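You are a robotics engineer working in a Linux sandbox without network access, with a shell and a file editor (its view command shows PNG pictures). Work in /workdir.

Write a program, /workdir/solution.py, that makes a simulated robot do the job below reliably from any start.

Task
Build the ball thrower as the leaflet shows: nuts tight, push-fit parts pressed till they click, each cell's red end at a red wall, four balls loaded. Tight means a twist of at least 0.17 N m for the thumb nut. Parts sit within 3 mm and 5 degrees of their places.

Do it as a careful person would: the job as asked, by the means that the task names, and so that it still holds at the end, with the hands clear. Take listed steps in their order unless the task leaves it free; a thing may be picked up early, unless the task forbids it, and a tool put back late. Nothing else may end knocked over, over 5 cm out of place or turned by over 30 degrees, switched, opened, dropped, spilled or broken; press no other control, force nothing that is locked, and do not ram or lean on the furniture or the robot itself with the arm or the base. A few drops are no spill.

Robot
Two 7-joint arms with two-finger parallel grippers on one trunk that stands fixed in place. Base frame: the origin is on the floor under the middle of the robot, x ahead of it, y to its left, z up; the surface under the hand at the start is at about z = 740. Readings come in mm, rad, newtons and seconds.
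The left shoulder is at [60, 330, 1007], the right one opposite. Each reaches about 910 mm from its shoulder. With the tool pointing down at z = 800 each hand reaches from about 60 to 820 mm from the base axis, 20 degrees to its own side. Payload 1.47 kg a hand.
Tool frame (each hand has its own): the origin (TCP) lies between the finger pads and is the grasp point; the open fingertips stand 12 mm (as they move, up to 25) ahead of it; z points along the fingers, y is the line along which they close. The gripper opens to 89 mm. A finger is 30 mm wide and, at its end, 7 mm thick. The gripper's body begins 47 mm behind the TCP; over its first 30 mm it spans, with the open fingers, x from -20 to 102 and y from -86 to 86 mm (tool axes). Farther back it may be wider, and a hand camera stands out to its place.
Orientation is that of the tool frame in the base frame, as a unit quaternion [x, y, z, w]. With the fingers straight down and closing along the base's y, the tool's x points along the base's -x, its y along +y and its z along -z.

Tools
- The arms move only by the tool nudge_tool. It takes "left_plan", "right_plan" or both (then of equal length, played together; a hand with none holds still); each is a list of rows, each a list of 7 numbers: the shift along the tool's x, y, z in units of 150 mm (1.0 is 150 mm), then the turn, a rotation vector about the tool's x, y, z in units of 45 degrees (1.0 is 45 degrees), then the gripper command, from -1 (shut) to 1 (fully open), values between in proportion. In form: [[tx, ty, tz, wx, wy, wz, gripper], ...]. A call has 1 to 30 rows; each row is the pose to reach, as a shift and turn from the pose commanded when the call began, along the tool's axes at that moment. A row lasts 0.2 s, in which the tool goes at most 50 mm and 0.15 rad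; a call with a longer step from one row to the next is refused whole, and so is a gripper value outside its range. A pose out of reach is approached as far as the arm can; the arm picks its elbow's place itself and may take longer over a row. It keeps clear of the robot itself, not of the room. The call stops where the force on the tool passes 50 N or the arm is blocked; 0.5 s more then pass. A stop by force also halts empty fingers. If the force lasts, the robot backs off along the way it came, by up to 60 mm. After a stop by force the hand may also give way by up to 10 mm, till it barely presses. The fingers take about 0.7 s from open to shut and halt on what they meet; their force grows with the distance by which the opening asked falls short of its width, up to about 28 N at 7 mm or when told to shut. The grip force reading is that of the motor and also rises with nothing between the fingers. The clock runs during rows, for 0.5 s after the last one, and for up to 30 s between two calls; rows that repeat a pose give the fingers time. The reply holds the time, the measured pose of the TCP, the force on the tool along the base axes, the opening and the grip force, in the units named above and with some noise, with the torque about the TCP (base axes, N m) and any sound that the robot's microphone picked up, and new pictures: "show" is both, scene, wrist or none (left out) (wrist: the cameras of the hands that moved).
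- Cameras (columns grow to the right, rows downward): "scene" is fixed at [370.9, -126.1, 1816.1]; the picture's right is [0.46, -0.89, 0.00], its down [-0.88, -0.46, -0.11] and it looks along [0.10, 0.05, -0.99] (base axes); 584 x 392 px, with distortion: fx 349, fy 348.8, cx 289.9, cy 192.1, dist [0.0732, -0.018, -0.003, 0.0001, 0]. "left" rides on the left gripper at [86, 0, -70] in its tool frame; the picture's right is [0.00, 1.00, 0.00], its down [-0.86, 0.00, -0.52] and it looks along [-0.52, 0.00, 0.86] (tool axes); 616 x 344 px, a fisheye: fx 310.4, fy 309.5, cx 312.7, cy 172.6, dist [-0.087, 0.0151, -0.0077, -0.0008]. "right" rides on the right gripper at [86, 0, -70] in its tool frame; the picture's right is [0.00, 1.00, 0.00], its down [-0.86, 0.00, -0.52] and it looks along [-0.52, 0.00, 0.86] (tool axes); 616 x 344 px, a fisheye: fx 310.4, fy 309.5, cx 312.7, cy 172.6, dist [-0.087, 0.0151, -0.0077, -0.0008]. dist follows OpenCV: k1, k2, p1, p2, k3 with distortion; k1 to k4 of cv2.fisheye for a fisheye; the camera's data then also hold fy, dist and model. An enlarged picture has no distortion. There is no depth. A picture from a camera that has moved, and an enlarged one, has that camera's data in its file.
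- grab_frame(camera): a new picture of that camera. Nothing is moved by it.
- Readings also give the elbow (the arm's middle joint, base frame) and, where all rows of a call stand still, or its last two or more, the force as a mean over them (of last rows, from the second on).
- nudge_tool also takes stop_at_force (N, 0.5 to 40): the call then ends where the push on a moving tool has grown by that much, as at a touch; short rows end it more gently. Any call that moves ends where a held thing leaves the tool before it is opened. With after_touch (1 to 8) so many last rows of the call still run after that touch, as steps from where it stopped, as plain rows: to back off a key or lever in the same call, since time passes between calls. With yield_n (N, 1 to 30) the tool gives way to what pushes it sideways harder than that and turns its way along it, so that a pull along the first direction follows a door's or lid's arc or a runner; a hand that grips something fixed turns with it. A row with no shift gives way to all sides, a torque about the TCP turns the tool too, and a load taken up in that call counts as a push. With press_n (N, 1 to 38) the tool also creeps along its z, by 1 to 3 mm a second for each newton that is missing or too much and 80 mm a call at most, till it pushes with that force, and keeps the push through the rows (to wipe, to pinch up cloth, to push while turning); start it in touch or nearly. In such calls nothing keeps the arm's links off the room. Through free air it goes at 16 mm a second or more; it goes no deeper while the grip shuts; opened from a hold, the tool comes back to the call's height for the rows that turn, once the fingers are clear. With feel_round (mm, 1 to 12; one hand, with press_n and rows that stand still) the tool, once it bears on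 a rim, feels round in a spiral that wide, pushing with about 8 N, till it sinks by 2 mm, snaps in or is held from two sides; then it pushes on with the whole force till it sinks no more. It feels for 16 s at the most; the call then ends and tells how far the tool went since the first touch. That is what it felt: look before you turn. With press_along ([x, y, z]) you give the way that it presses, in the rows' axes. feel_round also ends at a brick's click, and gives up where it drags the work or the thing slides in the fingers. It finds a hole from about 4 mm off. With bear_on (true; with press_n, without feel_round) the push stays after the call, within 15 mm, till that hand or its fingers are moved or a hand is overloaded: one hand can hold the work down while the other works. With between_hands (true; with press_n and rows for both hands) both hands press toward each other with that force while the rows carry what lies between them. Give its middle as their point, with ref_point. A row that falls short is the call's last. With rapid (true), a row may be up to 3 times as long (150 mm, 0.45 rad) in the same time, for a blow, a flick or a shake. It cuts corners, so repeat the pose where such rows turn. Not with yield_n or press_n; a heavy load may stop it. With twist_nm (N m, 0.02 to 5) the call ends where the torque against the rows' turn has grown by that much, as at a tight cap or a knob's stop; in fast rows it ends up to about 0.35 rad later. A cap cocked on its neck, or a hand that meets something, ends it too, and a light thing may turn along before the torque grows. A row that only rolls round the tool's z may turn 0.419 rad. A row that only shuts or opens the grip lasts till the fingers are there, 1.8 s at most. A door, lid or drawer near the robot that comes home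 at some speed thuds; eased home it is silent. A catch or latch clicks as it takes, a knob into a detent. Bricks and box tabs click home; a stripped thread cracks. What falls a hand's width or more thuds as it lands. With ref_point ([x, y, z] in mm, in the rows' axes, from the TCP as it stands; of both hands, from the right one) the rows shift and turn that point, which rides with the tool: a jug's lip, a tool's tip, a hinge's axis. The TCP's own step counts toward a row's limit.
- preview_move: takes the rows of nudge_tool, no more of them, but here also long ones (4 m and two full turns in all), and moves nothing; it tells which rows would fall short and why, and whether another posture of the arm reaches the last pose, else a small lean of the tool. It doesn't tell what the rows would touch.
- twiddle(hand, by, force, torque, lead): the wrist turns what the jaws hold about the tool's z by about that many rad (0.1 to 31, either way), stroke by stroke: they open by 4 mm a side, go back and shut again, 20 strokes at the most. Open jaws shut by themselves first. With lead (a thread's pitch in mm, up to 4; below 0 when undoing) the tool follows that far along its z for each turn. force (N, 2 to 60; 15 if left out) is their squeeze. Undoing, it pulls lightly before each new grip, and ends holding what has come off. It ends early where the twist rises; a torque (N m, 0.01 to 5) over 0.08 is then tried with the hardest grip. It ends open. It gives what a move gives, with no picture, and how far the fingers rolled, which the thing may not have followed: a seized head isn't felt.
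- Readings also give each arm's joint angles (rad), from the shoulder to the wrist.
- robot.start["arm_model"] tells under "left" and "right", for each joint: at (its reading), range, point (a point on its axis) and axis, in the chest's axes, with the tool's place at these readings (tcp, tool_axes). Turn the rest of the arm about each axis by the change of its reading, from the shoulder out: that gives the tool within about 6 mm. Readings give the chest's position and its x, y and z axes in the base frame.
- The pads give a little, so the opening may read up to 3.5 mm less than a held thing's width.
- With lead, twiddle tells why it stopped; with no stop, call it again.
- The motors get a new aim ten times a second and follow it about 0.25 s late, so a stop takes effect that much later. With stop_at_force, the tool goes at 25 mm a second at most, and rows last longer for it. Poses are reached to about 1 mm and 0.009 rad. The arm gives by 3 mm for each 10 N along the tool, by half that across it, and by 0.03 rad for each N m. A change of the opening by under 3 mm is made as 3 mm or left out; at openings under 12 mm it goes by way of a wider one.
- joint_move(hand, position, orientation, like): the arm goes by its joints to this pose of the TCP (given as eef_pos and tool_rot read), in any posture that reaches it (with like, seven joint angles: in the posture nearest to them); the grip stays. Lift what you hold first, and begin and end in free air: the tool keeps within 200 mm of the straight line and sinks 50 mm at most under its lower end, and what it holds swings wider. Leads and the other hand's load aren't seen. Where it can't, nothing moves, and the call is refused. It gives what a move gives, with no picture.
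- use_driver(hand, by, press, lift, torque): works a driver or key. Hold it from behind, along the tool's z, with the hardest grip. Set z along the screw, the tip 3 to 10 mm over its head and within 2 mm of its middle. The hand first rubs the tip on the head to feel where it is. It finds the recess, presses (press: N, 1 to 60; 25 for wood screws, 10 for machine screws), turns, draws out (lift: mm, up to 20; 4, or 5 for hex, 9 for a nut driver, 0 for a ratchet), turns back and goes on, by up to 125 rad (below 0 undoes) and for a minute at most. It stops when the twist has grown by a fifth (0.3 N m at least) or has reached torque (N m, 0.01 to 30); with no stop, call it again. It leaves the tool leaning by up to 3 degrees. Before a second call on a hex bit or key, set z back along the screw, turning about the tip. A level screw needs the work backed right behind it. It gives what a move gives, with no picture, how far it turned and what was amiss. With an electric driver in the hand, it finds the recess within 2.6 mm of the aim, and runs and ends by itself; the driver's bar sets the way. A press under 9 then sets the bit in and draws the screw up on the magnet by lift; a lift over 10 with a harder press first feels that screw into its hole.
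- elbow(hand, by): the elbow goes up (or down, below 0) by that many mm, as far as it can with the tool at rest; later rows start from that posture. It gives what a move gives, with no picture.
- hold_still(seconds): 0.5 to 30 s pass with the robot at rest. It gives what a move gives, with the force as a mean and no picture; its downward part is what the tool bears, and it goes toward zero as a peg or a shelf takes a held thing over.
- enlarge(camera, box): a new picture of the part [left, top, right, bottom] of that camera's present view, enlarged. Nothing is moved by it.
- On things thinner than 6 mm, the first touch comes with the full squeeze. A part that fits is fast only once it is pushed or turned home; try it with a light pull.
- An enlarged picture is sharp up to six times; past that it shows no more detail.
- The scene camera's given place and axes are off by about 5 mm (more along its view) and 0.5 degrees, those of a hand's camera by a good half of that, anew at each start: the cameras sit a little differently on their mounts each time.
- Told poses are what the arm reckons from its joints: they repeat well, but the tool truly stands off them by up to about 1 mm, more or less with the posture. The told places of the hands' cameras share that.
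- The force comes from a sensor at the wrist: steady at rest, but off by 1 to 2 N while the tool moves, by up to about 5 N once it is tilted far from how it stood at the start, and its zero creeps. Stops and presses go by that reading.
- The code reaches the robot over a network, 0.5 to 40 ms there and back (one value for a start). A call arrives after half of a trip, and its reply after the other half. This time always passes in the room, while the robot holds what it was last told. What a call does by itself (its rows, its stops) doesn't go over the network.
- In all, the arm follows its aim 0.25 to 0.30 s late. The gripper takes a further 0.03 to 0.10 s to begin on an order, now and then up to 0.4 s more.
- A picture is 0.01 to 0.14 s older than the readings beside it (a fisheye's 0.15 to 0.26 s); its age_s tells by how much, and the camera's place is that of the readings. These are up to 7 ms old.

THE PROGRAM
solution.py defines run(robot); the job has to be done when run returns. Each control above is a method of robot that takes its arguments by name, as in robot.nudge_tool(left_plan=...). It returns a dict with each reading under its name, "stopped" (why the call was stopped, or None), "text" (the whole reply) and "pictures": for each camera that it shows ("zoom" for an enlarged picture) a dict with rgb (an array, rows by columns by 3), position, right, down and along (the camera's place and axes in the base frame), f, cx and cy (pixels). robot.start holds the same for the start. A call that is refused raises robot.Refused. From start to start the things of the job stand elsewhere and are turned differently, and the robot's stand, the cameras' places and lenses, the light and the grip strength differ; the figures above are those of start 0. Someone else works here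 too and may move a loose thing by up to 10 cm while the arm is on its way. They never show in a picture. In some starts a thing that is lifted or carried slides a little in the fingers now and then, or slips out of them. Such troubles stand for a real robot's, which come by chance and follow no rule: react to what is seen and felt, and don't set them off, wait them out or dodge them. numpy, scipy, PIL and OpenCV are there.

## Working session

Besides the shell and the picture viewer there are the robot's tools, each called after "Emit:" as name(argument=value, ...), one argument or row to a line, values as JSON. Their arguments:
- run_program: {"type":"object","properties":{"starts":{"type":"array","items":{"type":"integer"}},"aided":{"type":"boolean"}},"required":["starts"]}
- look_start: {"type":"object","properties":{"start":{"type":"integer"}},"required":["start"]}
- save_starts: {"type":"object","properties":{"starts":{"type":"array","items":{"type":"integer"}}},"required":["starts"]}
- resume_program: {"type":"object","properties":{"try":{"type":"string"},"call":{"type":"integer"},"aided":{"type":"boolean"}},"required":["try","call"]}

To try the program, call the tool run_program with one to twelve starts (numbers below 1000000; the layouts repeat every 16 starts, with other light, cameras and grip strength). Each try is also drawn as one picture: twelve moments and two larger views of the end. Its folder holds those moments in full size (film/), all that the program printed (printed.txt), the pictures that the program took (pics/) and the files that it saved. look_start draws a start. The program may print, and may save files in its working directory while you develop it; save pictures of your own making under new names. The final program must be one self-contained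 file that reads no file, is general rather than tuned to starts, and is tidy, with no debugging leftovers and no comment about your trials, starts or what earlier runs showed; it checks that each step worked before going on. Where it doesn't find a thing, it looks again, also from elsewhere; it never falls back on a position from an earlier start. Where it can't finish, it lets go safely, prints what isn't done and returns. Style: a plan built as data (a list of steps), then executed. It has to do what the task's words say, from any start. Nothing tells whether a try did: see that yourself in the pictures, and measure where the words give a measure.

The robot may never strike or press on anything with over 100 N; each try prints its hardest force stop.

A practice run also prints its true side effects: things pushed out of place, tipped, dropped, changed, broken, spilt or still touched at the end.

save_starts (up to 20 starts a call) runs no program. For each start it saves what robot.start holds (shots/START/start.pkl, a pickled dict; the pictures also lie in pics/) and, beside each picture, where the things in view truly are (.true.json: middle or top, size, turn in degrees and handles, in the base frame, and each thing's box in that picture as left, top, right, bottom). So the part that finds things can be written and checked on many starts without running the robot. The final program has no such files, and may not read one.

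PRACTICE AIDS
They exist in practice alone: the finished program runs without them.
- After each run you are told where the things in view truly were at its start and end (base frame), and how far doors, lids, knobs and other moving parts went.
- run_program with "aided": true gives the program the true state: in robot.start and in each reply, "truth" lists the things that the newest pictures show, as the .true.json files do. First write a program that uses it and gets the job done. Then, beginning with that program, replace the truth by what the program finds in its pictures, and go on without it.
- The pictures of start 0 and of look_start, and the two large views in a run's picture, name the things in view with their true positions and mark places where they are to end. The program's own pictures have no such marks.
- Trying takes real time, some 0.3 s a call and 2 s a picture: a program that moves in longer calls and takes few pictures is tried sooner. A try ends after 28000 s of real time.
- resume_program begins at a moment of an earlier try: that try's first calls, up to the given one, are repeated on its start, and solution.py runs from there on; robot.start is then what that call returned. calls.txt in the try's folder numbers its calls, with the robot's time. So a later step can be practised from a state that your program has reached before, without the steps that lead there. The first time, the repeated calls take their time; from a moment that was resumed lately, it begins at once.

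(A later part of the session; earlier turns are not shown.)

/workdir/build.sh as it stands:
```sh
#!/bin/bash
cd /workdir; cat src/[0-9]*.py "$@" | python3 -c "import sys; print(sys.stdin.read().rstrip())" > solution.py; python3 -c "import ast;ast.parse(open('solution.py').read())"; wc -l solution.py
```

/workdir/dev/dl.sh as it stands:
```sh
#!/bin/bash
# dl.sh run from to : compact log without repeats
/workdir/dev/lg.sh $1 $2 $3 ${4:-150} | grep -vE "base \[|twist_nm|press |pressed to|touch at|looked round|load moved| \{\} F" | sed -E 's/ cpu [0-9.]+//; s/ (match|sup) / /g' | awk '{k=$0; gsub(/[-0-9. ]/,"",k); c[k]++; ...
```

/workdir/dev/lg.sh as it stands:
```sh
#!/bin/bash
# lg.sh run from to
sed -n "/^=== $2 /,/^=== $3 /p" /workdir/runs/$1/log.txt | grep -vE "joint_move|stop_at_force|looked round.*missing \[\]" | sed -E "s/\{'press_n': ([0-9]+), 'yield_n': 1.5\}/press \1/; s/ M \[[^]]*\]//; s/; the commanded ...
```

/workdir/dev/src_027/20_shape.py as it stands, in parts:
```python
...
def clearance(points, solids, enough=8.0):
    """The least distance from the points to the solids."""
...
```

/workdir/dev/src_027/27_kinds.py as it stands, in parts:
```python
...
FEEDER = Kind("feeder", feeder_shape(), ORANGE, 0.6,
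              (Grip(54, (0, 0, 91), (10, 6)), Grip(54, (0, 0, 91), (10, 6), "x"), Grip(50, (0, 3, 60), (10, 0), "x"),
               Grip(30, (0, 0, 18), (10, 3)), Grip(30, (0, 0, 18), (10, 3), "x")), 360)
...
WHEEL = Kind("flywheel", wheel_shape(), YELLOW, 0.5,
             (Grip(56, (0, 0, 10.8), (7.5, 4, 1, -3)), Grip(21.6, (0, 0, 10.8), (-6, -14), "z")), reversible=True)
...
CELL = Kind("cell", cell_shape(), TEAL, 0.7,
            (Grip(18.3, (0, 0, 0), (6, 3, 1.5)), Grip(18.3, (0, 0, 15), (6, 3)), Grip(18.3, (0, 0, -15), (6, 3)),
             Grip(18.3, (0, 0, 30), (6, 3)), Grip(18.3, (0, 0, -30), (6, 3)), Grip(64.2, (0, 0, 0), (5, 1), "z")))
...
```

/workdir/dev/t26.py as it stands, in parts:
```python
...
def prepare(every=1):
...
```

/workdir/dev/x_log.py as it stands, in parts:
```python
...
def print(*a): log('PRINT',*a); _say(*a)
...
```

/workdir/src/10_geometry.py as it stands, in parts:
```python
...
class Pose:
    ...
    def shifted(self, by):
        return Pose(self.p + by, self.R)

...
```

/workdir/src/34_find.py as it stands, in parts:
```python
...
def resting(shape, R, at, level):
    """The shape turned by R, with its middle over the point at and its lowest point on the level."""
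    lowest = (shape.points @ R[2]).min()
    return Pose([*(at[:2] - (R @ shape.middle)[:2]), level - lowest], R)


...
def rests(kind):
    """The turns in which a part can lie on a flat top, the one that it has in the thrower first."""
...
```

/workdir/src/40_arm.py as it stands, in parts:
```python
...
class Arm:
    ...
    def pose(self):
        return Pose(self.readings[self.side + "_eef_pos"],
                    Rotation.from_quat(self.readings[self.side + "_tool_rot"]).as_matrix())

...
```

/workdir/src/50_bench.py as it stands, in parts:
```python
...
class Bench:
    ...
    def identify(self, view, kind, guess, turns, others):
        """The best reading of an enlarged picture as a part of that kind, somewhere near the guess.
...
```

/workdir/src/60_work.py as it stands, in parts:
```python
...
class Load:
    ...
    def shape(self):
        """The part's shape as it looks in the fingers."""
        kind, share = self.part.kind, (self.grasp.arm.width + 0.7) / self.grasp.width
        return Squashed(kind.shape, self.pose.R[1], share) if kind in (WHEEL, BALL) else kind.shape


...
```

View /tmp/o.png

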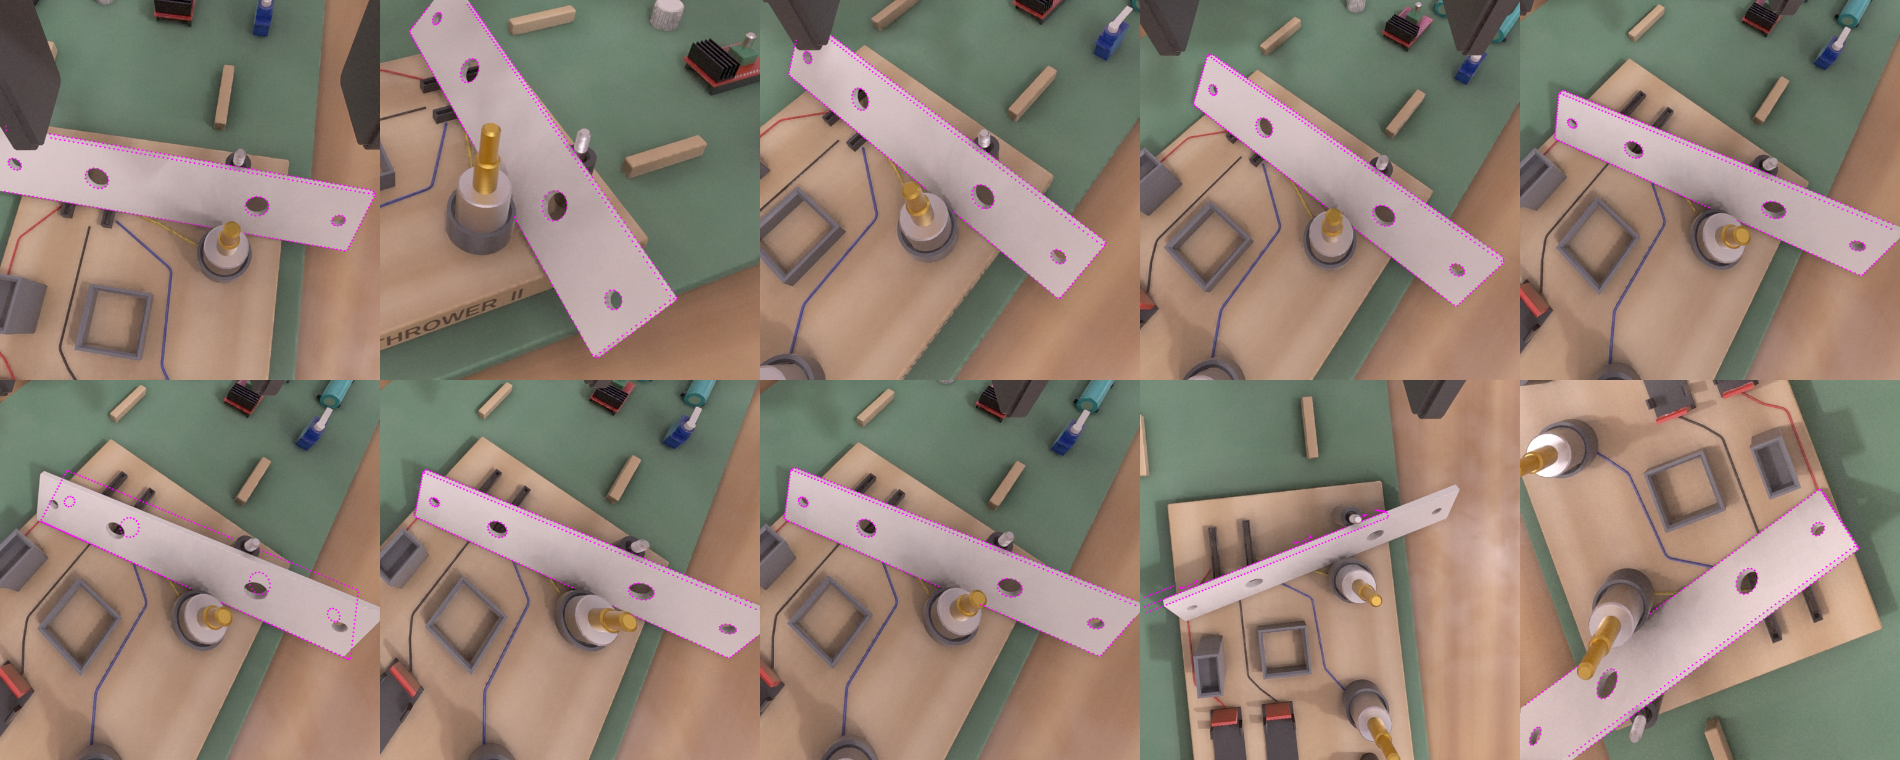

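```bash
cd /workdir; export OMP_NUM_THREADS=1; cat > /tmp/a.py <<'E'
exec(open('/workdir/dev/t28.py').read())
for run,n,kind,be,v,others,gains,spot,P,sup in prepare():
    if (kind is FEEDER and n>=900) or (kind is CELL and n==421) or (kind is WHEEL and n==355):
        g=resting(kind.shape,kind.upright,spot,be.level); g=g.shifted(spot+8*Z-g(kind.coloured))
        b=be.identify(v,kind,g,rests(kind),others); Q=b.pose(kind.shape.points[::5])
        print(n,kind.name,round(b.support,2),sup,b.pose.p-P,'room',[round(clearance(Q,[o]),1) for o in others if clearance(Q,[o])<3],'low',Q[:,2].min()-be.level, 'inside', np.mean([clearance(q[None],others,1)<-2 for q in Q[::4]]))
E
python3 /tmp/a.py
```

```text
1039 feeder 0.41 0.53 [ 0.21  0.17 -0.32] room [np.float64(1.4), np.float64(2.3), np.float64(1.4)] low 20.94476227525297 inside 0.0
1036 feeder 0.55 0.53 [-0.32  0.6  -0.58] room [np.float64(1.1), np.float64(2.8), np.float64(1.5)] low 20.69729913071376 inside 0.0
1004 feeder 0.51 0.53 [ 0.05  0.43 -0.32] room [np.float64(1.4), np.float64(1.1)] low 20.90932184540577 inside 0.0
1001 feeder 0.54 0.53 [-0.01  0.38 -0.59] room [np.float64(1.1), np.float64(1.2)] low 20.687320307644427 inside 0.0
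935 feeder 0.16 0.53 [ 57.51 -53.85  -8.62] room [np.float64(-7.4), np.float64(-2.6)] low -0.201142531147525 inside 0.06986899563318777
903 feeder 0.41 0.53 [ 0.24  0.07 -0.06] room [np.float64(1.7), np.float64(2.5), np.float64(1.4)] low 21.20657261806332 inside 0.0
900 feeder 0.55 0.53 [-0.22  0.43 -0.59] room [np.float64(1.1), np.float64(2.9), np.float64(1.4)] low 20.686553190258564 inside 0.0
421 cell 0.36 0.63 [  0.06 -10.5   -9.33] room [np.float64(-1.0), np.float64(-4.8)] low -0.0897418172601192 inside 0.03669724770642202
355 flywheel 0.58 0.66 [ 10.29   1.52 -18.85] room [np.float64(-3.7)] low -0.48307941900338847 inside 0.007462686567164179
```

```bash
cd /workdir; rm -rf dev/src_029; cp -r src dev/src_029; ./build.sh dev/x_log.py dev/x_run.py
```

```text
2336 solution.py
```

Emit:
run_program(
  starts=[8,11],
)

```text
start 8: the program ran to its end; ended at 937 s after 549 calls; force stops 0; side effects: none; picture: runs/029_start8/film.png
truly, at the start (base frame, mm): thrower base middle [612.0, 104.0, 781.0], turned -92.0 degrees; clamp plate middle [642.0, -67.0, 760.0], turned -2.0 degrees; motor middle [622.0, 274.0, 781.0], turned -92.0 degrees; spacer middle [557.0, 276.0, 764.0], turned -92.0 degrees; motor middle [624.0, 334.0, 781.0], turned -92.0 degrees; spacer middle [559.0, 331.0, 764.0], turned -92.0 degrees; practice ball middle [706.0, 421.0, 768.0], turned -92.0 degrees; practice ball middle [704.0, 351.0, 768.0], turned -92.0 degrees; practice ball middle [776.0, 419.0, 768.0], turned -92.0 degrees; practice ball middle [774.0, 349.0, 768.0], turned -92.0 degrees; thumb nut middle [566.0, 396.0, 755.0], turned -92.0 degrees; flywheel middle [759.0, -145.0, 759.0], turned -92.0 degrees; lithium cell middle [547.0, -224.0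, 757.0], turned -92.0 degrees; thumb nut middle [567.0, 456.0, 755.0], turned -92.0 degrees; flywheel middle [757.0, -235.0, 759.0], turned -92.0 degrees; lithium cell middle [602.0, -226.0, 757.0], turned -92.0 degrees
truly, at the end (base frame, mm): thrower base middle [608.0, 105.0, 781.0], turned -92.0 degrees; clamp plate middle [558.0, 107.0, 800.0], turned 88.0 degrees; motor middle [559.0, 154.0, 799.0], turned -97.0 degrees; motor middle [555.0, 59.0, 799.0], turned -135.0 degrees; spacer middle [553.0, 11.0, 782.0], turned -124.0 degrees; practice ball middle [612.0, 106.0, 864.0], turned -136.0 degrees; practice ball middle [615.0, 103.0, 826.0], turned -103.0 degrees; practice ball middle [613.0, 106.0, 942.0], turned -96.0 degrees; practice ball middle [615.0, 103.0, 903.0], turned 157.0 degrees; thumb nut middle [562.0, 203.0, 810.0], turned -178.0 degrees; flywheel middle [555.0, 59.0, 826.0], turned -121.0 degrees; lithium cell middle [627.0, 182.0, 777.0], turned -93.0 degrees; thumb nut middle [554.0, 11.0, 810.0], turned -156.0 degrees; flywheel middle [559.0, 154.0, 826.0], turned -20.0 degrees; lithium cell middle [667.0, 181.0, 777.0], turned -93.0 degrees; ball chute middle [613.0, 105.0, 816.0], turned -92.0 degrees
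back cell: the cell is not where it was
The thrower is built and loaded.

start 11: the program ran to its end; ended at 983 s after 563 calls; force stops 0; side effects: none; picture: runs/029_start11/film.png
truly, at the start (base frame, mm): thrower base middle [522.0, -74.0, 781.0], turned -88.0 degrees; clamp plate middle [564.0, -242.0, 760.0], turned 2.0 degrees; motor middle [521.0, 96.0, 781.0], turned -88.0 degrees; spacer middle [456.0, 94.0, 764.0], turned -88.0 degrees; motor middle [519.0, 156.0, 781.0], turned -88.0 degrees; spacer middle [454.0, 149.0, 764.0], turned -88.0 degrees; practice ball middle [596.0, 249.0, 768.0], turned -88.0 degrees; practice ball middle [598.0, 179.0, 768.0], turned -88.0 degrees; practice ball middle [666.0, 252.0, 768.0], turned -88.0 degrees; practice ball middle [668.0, 182.0, 768.0], turned -88.0 degrees; thumb nut middle [457.0, 214.0, 755.0], turned -88.0 degrees; flywheel middle [686.0, -313.0, 759.0], turned -88.0 degrees; lithium cell middle [479.0, -405.0, 757.0], turned -88.0 degrees; thumb nut middle [455.0, 274.0, 755.0], turned -88.0 degrees; flywheel middle [689.0, -403.0, 759.0], turned -88.0 degrees; lithium cell middle [534.0, -403.0, 757.0], turned -88.0 degrees
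truly, at the end (base frame, mm): thrower base middle [508.0, -75.0, 781.0], turned -90.0 degrees; clamp plate middle [458.0, -75.0, 800.0], turned 90.0 degrees; motor middle [458.0, -28.0, 799.0], turned -105.0 degrees; spacer middle [458.0, -171.0, 782.0], turned -112.0 degrees; motor middle [458.0, -123.0, 799.0], turned -111.0 degrees; spacer middle [458.0, 21.0, 782.0], turned -101.0 degrees; practice ball middle [516.0, -77.0, 826.0], turned -80.0 degrees; practice ball middle [513.0, -74.0, 866.0], turned -88.0 degrees; practice ball middle [515.0, -76.0, 905.0], turned 131.0 degrees; practice ball middle [513.0, -74.0, 945.0], turned -117.0 degrees; thumb nut middle [458.0, -171.0, 810.0], turned -163.0 degrees; flywheel middle [458.0, -28.0, 826.0], turned -67.0 degrees; lithium cell middle [524.0, 3.0, 777.0], turned -90.0 degrees; thumb nut middle [458.0, 21.0, 810.0], turned -173.0 degrees; flywheel middle [458.0, -123.0, 826.0], turned -62.0 degrees; lithium cell middle [564.0, 3.0, 777.0], turned -90.0 degrees
The thrower is built and loaded.
```

```bash
cd /workdir; tail -n 1 runs/029_start*/log.txt; dev/dl.sh 029_start8 0 20 130 | head -190
```

```text
==> runs/029_start11/log.txt <==
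END 982.9 real 1656 cpu 53

==> runs/029_start8/log.txt <==
END 936.6 real 1591 cpu 55
=== 0 left motor after call 32 t=33.1 real 93
 gauged right level 748.3 mount [-0.05 -1.12 -6.01]
 gauged left level 748.3 mount [ 4.1 -2.66 -2.12]
 plan left cost 3.9 lean 0,0 w 24 from [-170.24 5.81 0.11] up [ 0. -0. 1.]
 #46 located motor [-170.11 5.14 0.13] flat True 0.68
 [74.2] picked w 24.4 in hand vs plan [-0.06 0.13 0.07 0.29 0.08 -0.2 ] 0.63
 inserted True clicked False off [-0.23 -0.58 0.27 -0. 0.01 -0. ]
 #58 [88.6] inspect fitted [-0.28 -0.98 0.36 0.01 -0.18 -0. ] 0.75 (1.44) 0.67 view 0.88
=== 1 right motor after call 58 t=88.6 real 180
 plan left cost 4.0 lean 0,0 w 24 from [-230.22 5.88 0.12] up [ 0. -0. 1.]
 #61 located motor [-229.58 5.15 0.1 ] flat True 0.59
 [97.7] picked w 24.4 in hand vs plan [-0.02 0.08 0.06 0.18 -0.12 -0.19] 0.64
 inserted True clicked False off [ 0.43 -0.06 0.06 -0.17 -0.43 -0.04]
 #72 [112.5] inspect fitted [ 0.67 -0.28 0.35 -0.02 -0.23 0. ] 0.66 (1.27) 0.71 view 0.88
=== 2 left spacer after call 72 t=112.5 real 220
 plan left cost 3.3 lean 0,0 w 15 from [-170.37 -59.28 -0.2 ] up [0.01 0. 1. ]
 #75 located spacer [-169.94 -59.85 -0.06] flat True 0.62
 [120.5] picked w 14.0 in hand vs plan [ 0.1 0.1 0.5 -0.01 0.08 0.32] 0.62
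 inserted True clicked False off [-0.22 -0.49 0.17 0.17 -0.02 0. ]
 #88 [136.6] inspect fitted [-0.61 0.1 -0.09 -0.05 -0.09 -0. ] 0.75 (1.13) 0.84 view 0.94
=== 3 right spacer after call 88 t=136.6 real 268
 plan left cost 3.5 lean 0,0 w 15 from [-225.32 -59.51 -0.24] up [0. 0. 1.]
 #91 located spacer [-224.77 -60.37 -0.22] flat True 0.57
 [143.9] picked w 14.4 in hand vs plan [-0.06 -0.09 -0.18 -0.06 -0. 0.23] 0.71
 inserted True clicked False off [-0.39 -0.01 -0.35 0.23 0.02 -0. ]
 #103 [164.3] inspect fitted [-1.02 0.58 -0.52 0.08 -2.06 0. ] 0.81 (1.22) 0.72 view 0.92
=== 4 clamp plate after call 103 t=164.3 real 313
 plan right cost 5.3 lean 1,0 w 42 from [169.31 36.04 8.87] up [0. 0.01 1. ]
 #108 located clamp plate [170.81 34.39 14.55] flat False 0.34
 [180.6] picked w 42.0 in hand vs plan [-0.13 0.68 0.2 0.3 -0.42 0.04] 0.78
 inserted True clicked False off [ 0.26 0.13 0.32 -0.15 -0.1 -0.1 ]
 #121 [198.9] inspect fitted [ 0.33 0.57 -0.58 -0.45 -0.38 -0.16] 0.81 (1.16) 0.88 view 0.79
=== 5 left thumb nut after call 121 t=198.9 real 364
 plan left cost 3.3 lean 0,0 w 25 from [-290.89 -54.07 0.04] up [-0. 0. 1.]
 #126 located thumb nut [-290.12 -54.26 0.28] flat True 0.72
 [214.6] picked w 24.8 in hand vs plan [ 0.71 0.1 0.43 -0.37 -0.05 -0.03] 0.61
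 inserted True clicked False off [ 0.16 -0.19 9.25 1.06 -0.51 -0. ]
 #137 [227.1] inspect fitted [-0.22 0.18 6.34 0.15 -0.12 -0. ] 0.71 (1.10) 0.97 view 1.00
 #141 [233.3] inspect fitted [-0.77 -0.05 6.56 -0.2 -0.28 0. ] 0.74 (1.14) 0.97 view 1.00
 #148 [244.7] inspect fitted [-0.49 -0.28 5.65 -0.47 -0.27 0. ] 0.75 (1.16) 0.98 view 1.00
=== 6 right thumb nut after call 203 t=321.8 real 545
 plan left cost 3.6 lean 0,0 w 25 from [-350.56 -53.96 0.05] up [-0. 0. 1.]
 #207 located thumb nut [-349.55 -54.12 0.19] flat True 0.71
 [332.4] picked w 24.4 in hand vs plan [ 0.27 0.07 0.39 0.14 -0.01 0.49] 0.62
 inserted True clicked False off [-0.11 -0.45 6.3 -0.11 0.09 -0. ]
 #219 [350.9] inspect fitted [ 0.03 -0.81 6.39 0.21 -0.1 0. ] 0.71 (1.10) 0.96 view 1.00
 #223 [357.2] inspect fitted [-0.35 -0.56 6.47 -0.12 0.45 -0. ] 0.71 (1.09) 0.98 view 1.00
 #230 [368.6] inspect fitted [ 0.24 -0.08 5.39 -0.47 -0.12 0. ] 0.69 (1.06) 0.98 view 1.00
=== 7 left flywheel after call 280 t=438.7 real 714
 plan right cost 6.0 lean 10,10 w 56 from [332.24 159.84 -0.2 ] up [0. 0. 1.]
 #285 located flywheel [333.31 158.89 21.27] flat True 0.64
 [455.2] picked w 47.2 in hand vs plan [-0.25 -0.57 0.94 -0.08 0.05 0.22] 0.54
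 inserted True clicked True off [ 1.48 -1.47 -1.37 -0.73 -1.34 0.04]
 #301 [480.9] inspect fitted [ 0.23 -0.57 -0.16 -0.13 -0.21 0. ] 0.69 (1.37) 0.70 view 1.00
=== 8 right flywheel after call 301 t=480.9 real 785
 plan right cost 5.6 lean 10,10 w 56 from [243.4 159.95 -0.25] up [0. 0.01 1. ]
 #304 located flywheel [244.01 159.08 21.8 ] flat True 0.70
 [489.7] picked w 48.0 in hand vs plan [ 1.81 -0.06 1.55 -0.03 -0.07 -1.01] 0.38
 inserted True clicked True off [ 1.4 -0.74 -1.77 -1.08 0.01 0.01]
 #316 [507.9] inspect fitted [-0.2 -0.32 -0.38 -0.17 -0.24 -0. ] 0.69 (1.39) 0.78 view 1.00
=== 9 front cell after call 316 t=507.9 real 838
 plan left cost 8.4 lean 10,10 w 18.3 from [332.63 -49.59 5.68] up [-1. -0. 0.01]
 #322 located cell [331.37 -50.39 8.84] flat True 0.83
 [526.6] picked w 18.4 in hand vs plan [ 0.12 0.12 0.05 0.17 0.41 -0.01] 0.63
 inserted True clicked True off [-1.2 -1.57 -1.44 0.04 0.59 -0.06]
 #338 [552.0] inspect fitted [-0.14 0.2 -0.38 -0.3 -0.05 0. ] 0.89 (1.28) 0.86 view 0.97
=== 10 back cell after call 338 t=552.0 real 918
 plan left cost 16.8 lean 30,30 w 18.3 from [332.94 4.97 6.24] up [-1. -0. 0.01] RELAY to [-214.56 0.17 9.12] up [1. 0. 0.]
 #344 located cell [331.08 4.79 8.95] flat True 0.74
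 [570.8] picked w 18.4 in hand vs plan [ 0.59 0.04 0.38 0.02 0.1 -0.03] 0.47
 plan left cost 4.9 lean 0,0 w 18.3 from [-214.7 0.74 8.86] up [ 1. -0. 0.]
 #355 GONE cell [-214.7 0.74 8.86]
PRINT back cell: the cell is not where it was
 #359 identify cell at [-300.32 3.15 8.81] up [ 1. -0. 0.] 0.86 0.94 flat True sure True
 plan left cost 4.9 lean 0,0 w 18.3 from [-300.32 3.15 8.81] up [ 1. -0. 0.]
 #363 located cell [-300.46 3.36 9.3 ] flat True 0.80
 [608.5] picked w 18.4 in hand vs plan [-1.12 0.37 0.55 0.35 -0.11 -0.26] 0.62
 inserted True clicked True off [-0.98 -1.19 -0.32 0.08 -0.1 -0.31]
 #379 [631.6] inspect fitted [-0.04 0.01 -0.26 -0.47 0.05 -0. ] 0.88 (1.25) 0.90 view 0.91
=== 11 control board after call 379 t=631.6 real 1054
 plan right cost 5.7 lean 0,0 w 30 from [257.24 18.88 -0.28] up [-0. 0. 1.]
 #384 located control board [257.65 17.73 -0.19] flat True 0.51
 [647.8] picked w 29.2 in hand vs plan [-0.89 0.03 -1.51 -0.31 0.05 0.46] 0.39
 inserted True clicked True off [ 1.23 -1.42 0.55 -0.09 -0.24 -0.08]
 #397 [664.4] inspect fitted [ 0.19 -0.06 0.02 0.05 0.13 -0.07] 0.52 (1.04) 0.70 view 0.99
=== 12 knob after call 397 t=664.4 real 1121
 plan right cost 4.6 lean 0,0 w 19.1 from [256.45 83.77 -0.05] up [-0. -0. 1.]
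 #400 located knob [255.7 83.03 0.14] flat True 0.57
 [671.9] picked w 18.8 in hand vs plan [-0.63 -0.32 0.77 0.05 -0.23 -0.31] 0.61
 inserted True clicked True off [-0.34 -1.82 -0.69 -0.51 -0.03 0.32]
 #412 [687.2] inspect fitted [ 0.09 -0.24 -0.5 -0.94 -0.37 0. ] 0.52 (1.04) 0.48 view 1.00
=== 13 servo after call 412 t=687.2 real 1165
 plan left cost 4.7 lean 0,0 w 12 from [246.36 -46.67 -0.03] up [0. 0. 1.]
 #417 located servo [246.03 -47.62 0.17] flat True 0.66
 [704.0] picked w 12.0 in hand vs plan [ 0.12 -0.11 -0.22 -0.12 0.03 -0.02] 0.53
 inserted True clicked True off [-0.51 -0.85 0.33 0.2 0.35 -0.53]
 #430 [721.6] inspect fitted [-0.1 -0.26 0.47 -0.29 0.09 -0.04] 0.74 (1.35) 0.82 view 0.94
=== 14 feeder after call 430 t=721.6 real 1226
 plan left cost 4.2 lean 0,0 w 54 from [-176.43 88.1 0.42] up [-0. 0. 1.]
 #433 located feeder [-175.47 86.97 0.55] flat True 0.62
 [729.3] picked w 54.0 in hand vs plan [-0.36 -0.18 -0.25 -0.22 -0.05 -0.08] 0.62
 inserted True clicked False off [ 0.59 0.21 1.87 -0.19 -0.02 0.03]
 #444 [743.3] inspect fitted [ 0.39 -0.23 2.19 -0.04 0.15 0.29] 0.68 (1.14) 0.94 view 0.98
 #446 [746.5] inspect fitted [ 0.14 -0.16 1.84 0.15 0.12 -0.22] 0.61 (1.02) 0.95 view 1.00
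 #452 [756.2] inspect fitted [-0.11 0.18 0.29 0.14 0.12 -0.08] 0.61 (1.01) 0.95 view 1.00
=== 15 tube after call 452 t=756.2 real 1303
 plan left cost 11.6 lean 20,20 w 58 from [-86.68 169.03 0.49] up [0. 0. 1.] RELAY to [-302.12 -22.37 0. ] up [0. 0. 1.]
 #455 located tube [-86.21 168.25 0.34] flat True 0.72
 [765.3] picked w 56.8 in hand vs plan [-0.34 -0.23 -0.29 -0.16 0.2 -0.02] 0.67
 plan left cost 3.7 lean 1,0 w 58 from [-300.97 -21.74 0.45] up [-0.01 -0.01 1. ]
 #467 located tube [-301.29 -21.82 0.62] flat True 0.76
 [785.0] picked w 57.2 in hand vs plan [ 0.85 0.08 0.42 0.08 -0.15 -0.22] 0.74
 inserted True clicked False off [ 0.23 -0.24 2.16 -0.14 -0.01 -0. ]
 #479 [801.1] inspect fitted [-0.21 -0.38 2.23 0.01 -0.23 -0. ] 0.70 (1.03) 0.82 view 0.98
 #481 [803.4] inspect fitted [-0.24 -0.31 2.11 0.02 -0.22 0. ] 0.73 (1.07) 0.82 view 0.99
 #487 [813.1] inspect fitted [ 0.02 -0. 0.79 0.01 -0.25 0. ] 0.73 (1.07) 0.81 view 0.98
=== 16 first ball after call 487 t=813.1 real 1412
 #489 tube left eye [ 6.96 -160.03 279.38] green [-0.14 -0.11 -0.02 0.01]
 plan left cost 4.2 lean 0,0 w 40 from [-251.08 85.97 19.63] up [-0. 0. 1.]
 #494 located ball [-249.91 85.82 19.99] flat True 0.92
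 [831.8] picked w 32.8 in hand vs plan [-0.13 0.32 -0.62 0.13 -0.39 -0.02] 0.55
 #505 tube left eye [ 6.96 -160.03 279.38] green [ 0.97 0.06 0. -0. ]
=== 17 second ball after call 505 t=849.4 real 1464
 plan left cost 4.3 lean 0,0 w 40 from [-321.37 85.67 19.43] up [-0. 0. 1.]
 #508 located ball [-320.44 85.51 19.7 ] flat True 0.91
 [858.9] picked w 32.4 in hand vs plan [-2.03 0.47 0.16 -0.11 0.23 -0.72] 0.46
 #519 tube left eye [ 6.96 -160.03 279.38] green [ 0.91 0.49 0.03 -0. ]
=== 18 third ball after call 519 t=876.1 real 1504
 plan left cost 6.4 lean 10,10 w 40 from [-251.96 156.43 19.35] up [-0. 0. 1.]
 #522 located ball [-251.14 155.95 20.11] flat True 0.91
 [885.7] picked w 32.4 in hand vs plan [-1.28 0.4 -0.02 -0.01 0.08 1.15] 0.54
 #533 tube left eye [ 6.96 -160.03 279.38] green [0.99 0.38 0.33 0.02]
=== 19 fourth ball after call 533 t=903.8 real 1539
 plan left cost 6.5 lean 10,10 w 40 from [-321.9 155.26 19.77] up [-0. 0. 1.]
 #536 located ball [-320.98 155.35 20.65] flat True 0.85
 [913.5] picked w 33.2 in hand vs plan [-1.28 0.72 0.39 -0.33 0.21 -1.05] 0.47
 #547 tube left eye [ 6.96 -160.03 279.38] green [0.97 0.38 0.31 0.24]
PRINT The thrower is built and loaded.
END 936.6 real 1591
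```

View /workdir/runs/029_start11/film.png

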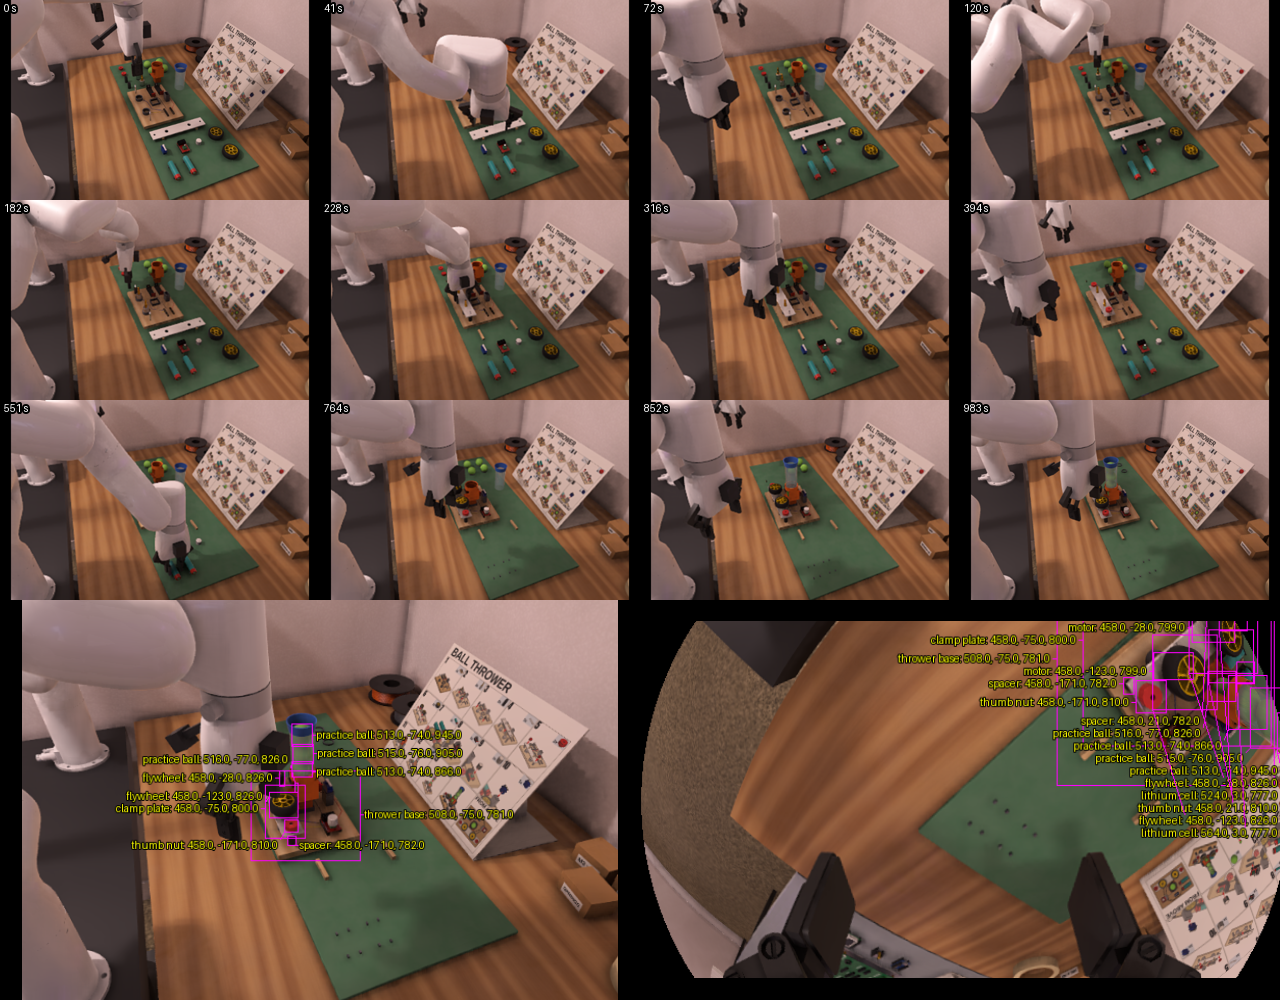

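```bash
cd /workdir; cat dev/leaf.py | head -30; ls pics | head; ls /tmp/*.png | head -30; grep -n "heard" runs/029_start11/log.txt | cut -c1-20,90-260 | head -40; sed -n '/^=== 5 /,/^=== 6 /p' runs/029_start11/log.txt | tail -n 14 | cut -c1-220
```

```text
import pickle, numpy as np, cv2, glob
from PIL import Image
d='runs/004_start0/'
fs=sorted(glob.glob(d+'z*.pkl'))
for g in range(3):
    W,H,f=1200,2000,1900
    ps=[pickle.load(open(fn,'rb')) for fn in fs[g*8:g*8+8]]
    al=sum(p['along'] for p in ps);al/=np.linalg.norm(al);rt=np.cross(al,[0,0,1]); rt/=np.linalg.norm(rt); dn=np.cross(al,rt)
    u,v=np.meshgrid(np.arange(W)-W/2,np.arange(H)-H/2)
    ray=(u[...,None]*rt+v[...,None]*dn+f*al).astype(np.float32)
    out=np.zeros((H,W,3),np.uint8); best=np.full((H,W),1e9)
    for p in ps:
        z=ray@p['along']; x=ray@p['right']/z*p['f']+p['cx']; y=ray@p['down']/z*p['f']+p['cy']
        h,w=p['rgb'].shape[:2]
        dd=np.maximum(abs(x-w/2)/w,abs(y-h/2)/h); m=(z>0)&(dd<0.5)&(dd<best)
        im=cv2.remap(p['rgb'],x.astype(np.float32),y.astype(np.float32),cv2.INTER_CUBIC)
        out[m]=im[m]; best[m]=dd[m]
    Image.fromarray(np.clip(out*1.4,0,255).astype(np.uint8)).save(f'/tmp/leaf{g}.png')
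/tmp/b0.png
/tmp/b1.png
/tmp/b2.png
/tmp/b3.png
/tmp/b4.png
/tmp/b5.png
/tmp/b6.png
/tmp/l0.png
/tmp/l1.png
/tmp/l2.png
/tmp/l3.png
/tmp/l4.png
/tmp/leaf.png
/tmp/leaf0.png
/tmp/leaf1.png
/tmp/leaf2.png
/tmp/leafs.png
/tmp/m.png
/tmp/m1.png
/tmp/o.png
/tmp/o1.png
/tmp/oleft.png
/tmp/oright.png
/tmp/p515.png
/tmp/r0.png
/tmp/r1.png
/tmp/r2.png
/tmp/r3.png
/tmp/r4.png
/tmp/rr.png
282:     #303 [503.4 20.3] M [-0.03  0.12  0.  ] w 55.9 | heard: snap / hardest press of base, trunk or arm so far: 36 N / stops so far: 1
310:     #322 [538.12.  19.3] M [-0.1  0.1  0. ] w 55.7 | heard: snap / hardest press of base, trunk or arm so far: 36 N / stops so far: 1
356:     #354 [600.2 28.8] M [ 0.13  0.19 -0.01] w 0.0 | heard: snap / hardest press of base, trunk or arm so far: 36 N / stops so far: 1
382:     #374 [638.4 19.8] M [-0.01  0.09  0.03] w 18.0 | heard: snap / hardest press of base, trunk or arm so far: 36 N / stops so far: 1
407:     #390 [663.20.4 20.3] M [-0.12  0.03 -0.03] w 30.0 | heard: snap / hardest press of base, trunk or arm so far: 36 N / stops so far: 1
430:     #405 [685.41.8 21.8] M [-0.02  0.13  0.01] w 18.7 | heard: snap / hardest press of base, trunk or arm so far: 36 N / stops so far: 1
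456:     #422 [712.3 20.1] M [-0.1   0.09 -0.04] w 12.0 | heard: snap / hardest press of base, trunk or arm so far: 36 N / stops so far: 1
499:     #453 [773.4 28.2] M [-0.08  0.14  0.03] w 41.3 | heard: snap / hardest press of base, trunk or arm so far: 36 N / stops so far: 1
531:     #476 [809.0 30. ] M [-0.08  0.19 -0.01] w 45.6 | heard: snap / hardest press of base, trunk or arm so far: 36 N / stops so far: 1
555:     #496 [845.4w 48.5 | heard: thud / hardest press of base, trunk or arm so far: 36 N / stops so far: 1
578:     #516 [885.1w 48.5 | heard: thud / hardest press of base, trunk or arm so far: 36 N / stops so far: 1
  #194 [327.4] inspect fitted [-0.24 -0.3   2.64  0.49  0.05 -0.  ] sup 0.67 (1.03) match 0.98 view 1.00
     #195 [328.4]  {'stop_at_force': 6} p [465.6  25.5 834.4] F [0.4 0.  0. ] M [ 0.    0.05 -0.01] w 33.6 | 
     #197 [332.7]  {'twist_nm': 0.25} p [464.8  25.  833.8] F [-0.6  0.5  2.8] M [-0.19  0.14  0.01] w 23.3 | 
  #201 base [-1.26 -0.8   0.24] camera dz -1.7 sup 0.47 0.47 level 748.4
  #201 [337.9] inspect fitted [-0.07 -0.25  1.61  0.55  0.01  0.  ] sup 0.68 (1.04) match 0.98 view 1.00
     #202 [338.8]  {'stop_at_force': 6} p [464.5  25.6 834.3] F [ 0.7  0.2 -0.1] M [-0.03  0.1  -0.02] w 34.3 | 
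     #204 [343.4]  {'twist_nm': 0.25} p [463.   26.  833.5] F [-2.2 -0.6  0.6] M [0.06 0.25 0.03] w 23.3 | 
  #208 base [-0.48 -0.67  0.23] camera dz -1.8 sup 0.49 0.47 level 748.4
  #208 [348.6] inspect fitted [-0.07 -0.24  0.75  0.5  -0.05  0.  ] sup 0.68 (1.04) match 0.98 view 1.00
     #209 [349.5]  {'stop_at_force': 6} p [464.   26.4 833.2] F [0.6 0.1 0.1] M [-0.01  0.08 -0.01] w 34.3 | 
     #211 [351.6]  {'twist_nm': 0.25} p [463.7  25.6 833.2] F [ 0.2 -1.9  0. ] M [ 0.    0.15 -0.03] w 24.0 | stopped in row 4 (left hand): the torque grew by the amount asked; the commanded pose is now the measured one
  #216 base [-0.91  1.01 -0.48] camera dz -0.4 sup 0.52 0.50 level 748.4
  #216 [356.1] inspect fitted [ 0.39 -0.67  0.57  0.1   0.01 -0.  ] sup 0.62 (0.95) match 0.98 view 1.00
=== 6 right thumb nut after call 216 t=356.1 real 571
```

```bash
cd /workdir; grep -nE "leant|hardest" runs/029_start11/log.txt | head -3 | cut -c1-420; sed -n '/^=== 0 /,/^=== 3 /p' runs/029_start11/log.txt | grep -E "plan|===|PRINT" | cut -c1-200; grep -cE "leant" runs/029_start*/log.txt; grep -n "PRINT" runs/029_start11/log.txt
```

```text
202:     #235 [393.8]  {} p [382.4 203.9 976.6] F [0.6 0.1 0. ] M [ 0.    0.07 -0.01] w 33.1 | the left forearm leant on something, up to 37 N / hardest press of base, trunk or arm so far: 36 N / stops so far: 1 / stopped in row 20 (left hand): the arm was blocked; the commanded pose is now the measured one
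203:     #236 [394.9] joint_move {'hand': 'left'} p [ 359.4  300.8 1007.3] F [ 0.5 -0.1 -0.1] M [ 0.03  0.06 -0.01] w 33.1 | hardest press of base, trunk or arm so far: 36 N / stops so far: 1
204:     #237 [399.7]  {} p [ 471.7 -164.7  858.9] F [ 0.4 -0.1  0.5] M [0.03 0.05 0.  ] w 33.6 | hardest press of base, trunk or arm so far: 36 N / stops so far: 1
=== 0 left motor after call 46 t=53.1 real 123
  plan left cost 3.6 lean 0,0 w 24 from [-169.42    4.19    0.23] up [-0.01 -0.    1.  ] cpu 0.8
  [93.4] picked w 24.5 in hand vs plan [ 0.7   0.37 -0.31 -0.06  0.14 -0.12] sup 0.62
=== 1 right motor after call 72 t=106.6 real 208
  plan right cost 3.9 lean 0,0 w 24 from [-229.22    3.82    0.24] up [-0.01 -0.    1.  ] cpu 0.3
  [125.3] picked w 24.5 in hand vs plan [-0.24 -0.4   0.45 -0.01 -0.02 -0.13] sup 0.58
=== 2 left spacer after call 88 t=140.2 real 257
  plan left cost 3.0 lean 0,0 w 15 from [-223.69  -59.07    0.02] up [-0.   -0.01  1.  ] cpu 0.4
  [154.0] picked w 14.9 in hand vs plan [ 1.01 -0.03 -0.42 -0.01 -0.02  0.39] sup 0.44
=== 3 right spacer after call 104 t=170.4 real 301
runs/029_start11/log.txt:1
runs/029_start8/log.txt:0
632:PRINT The thrower is built and loaded.
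```

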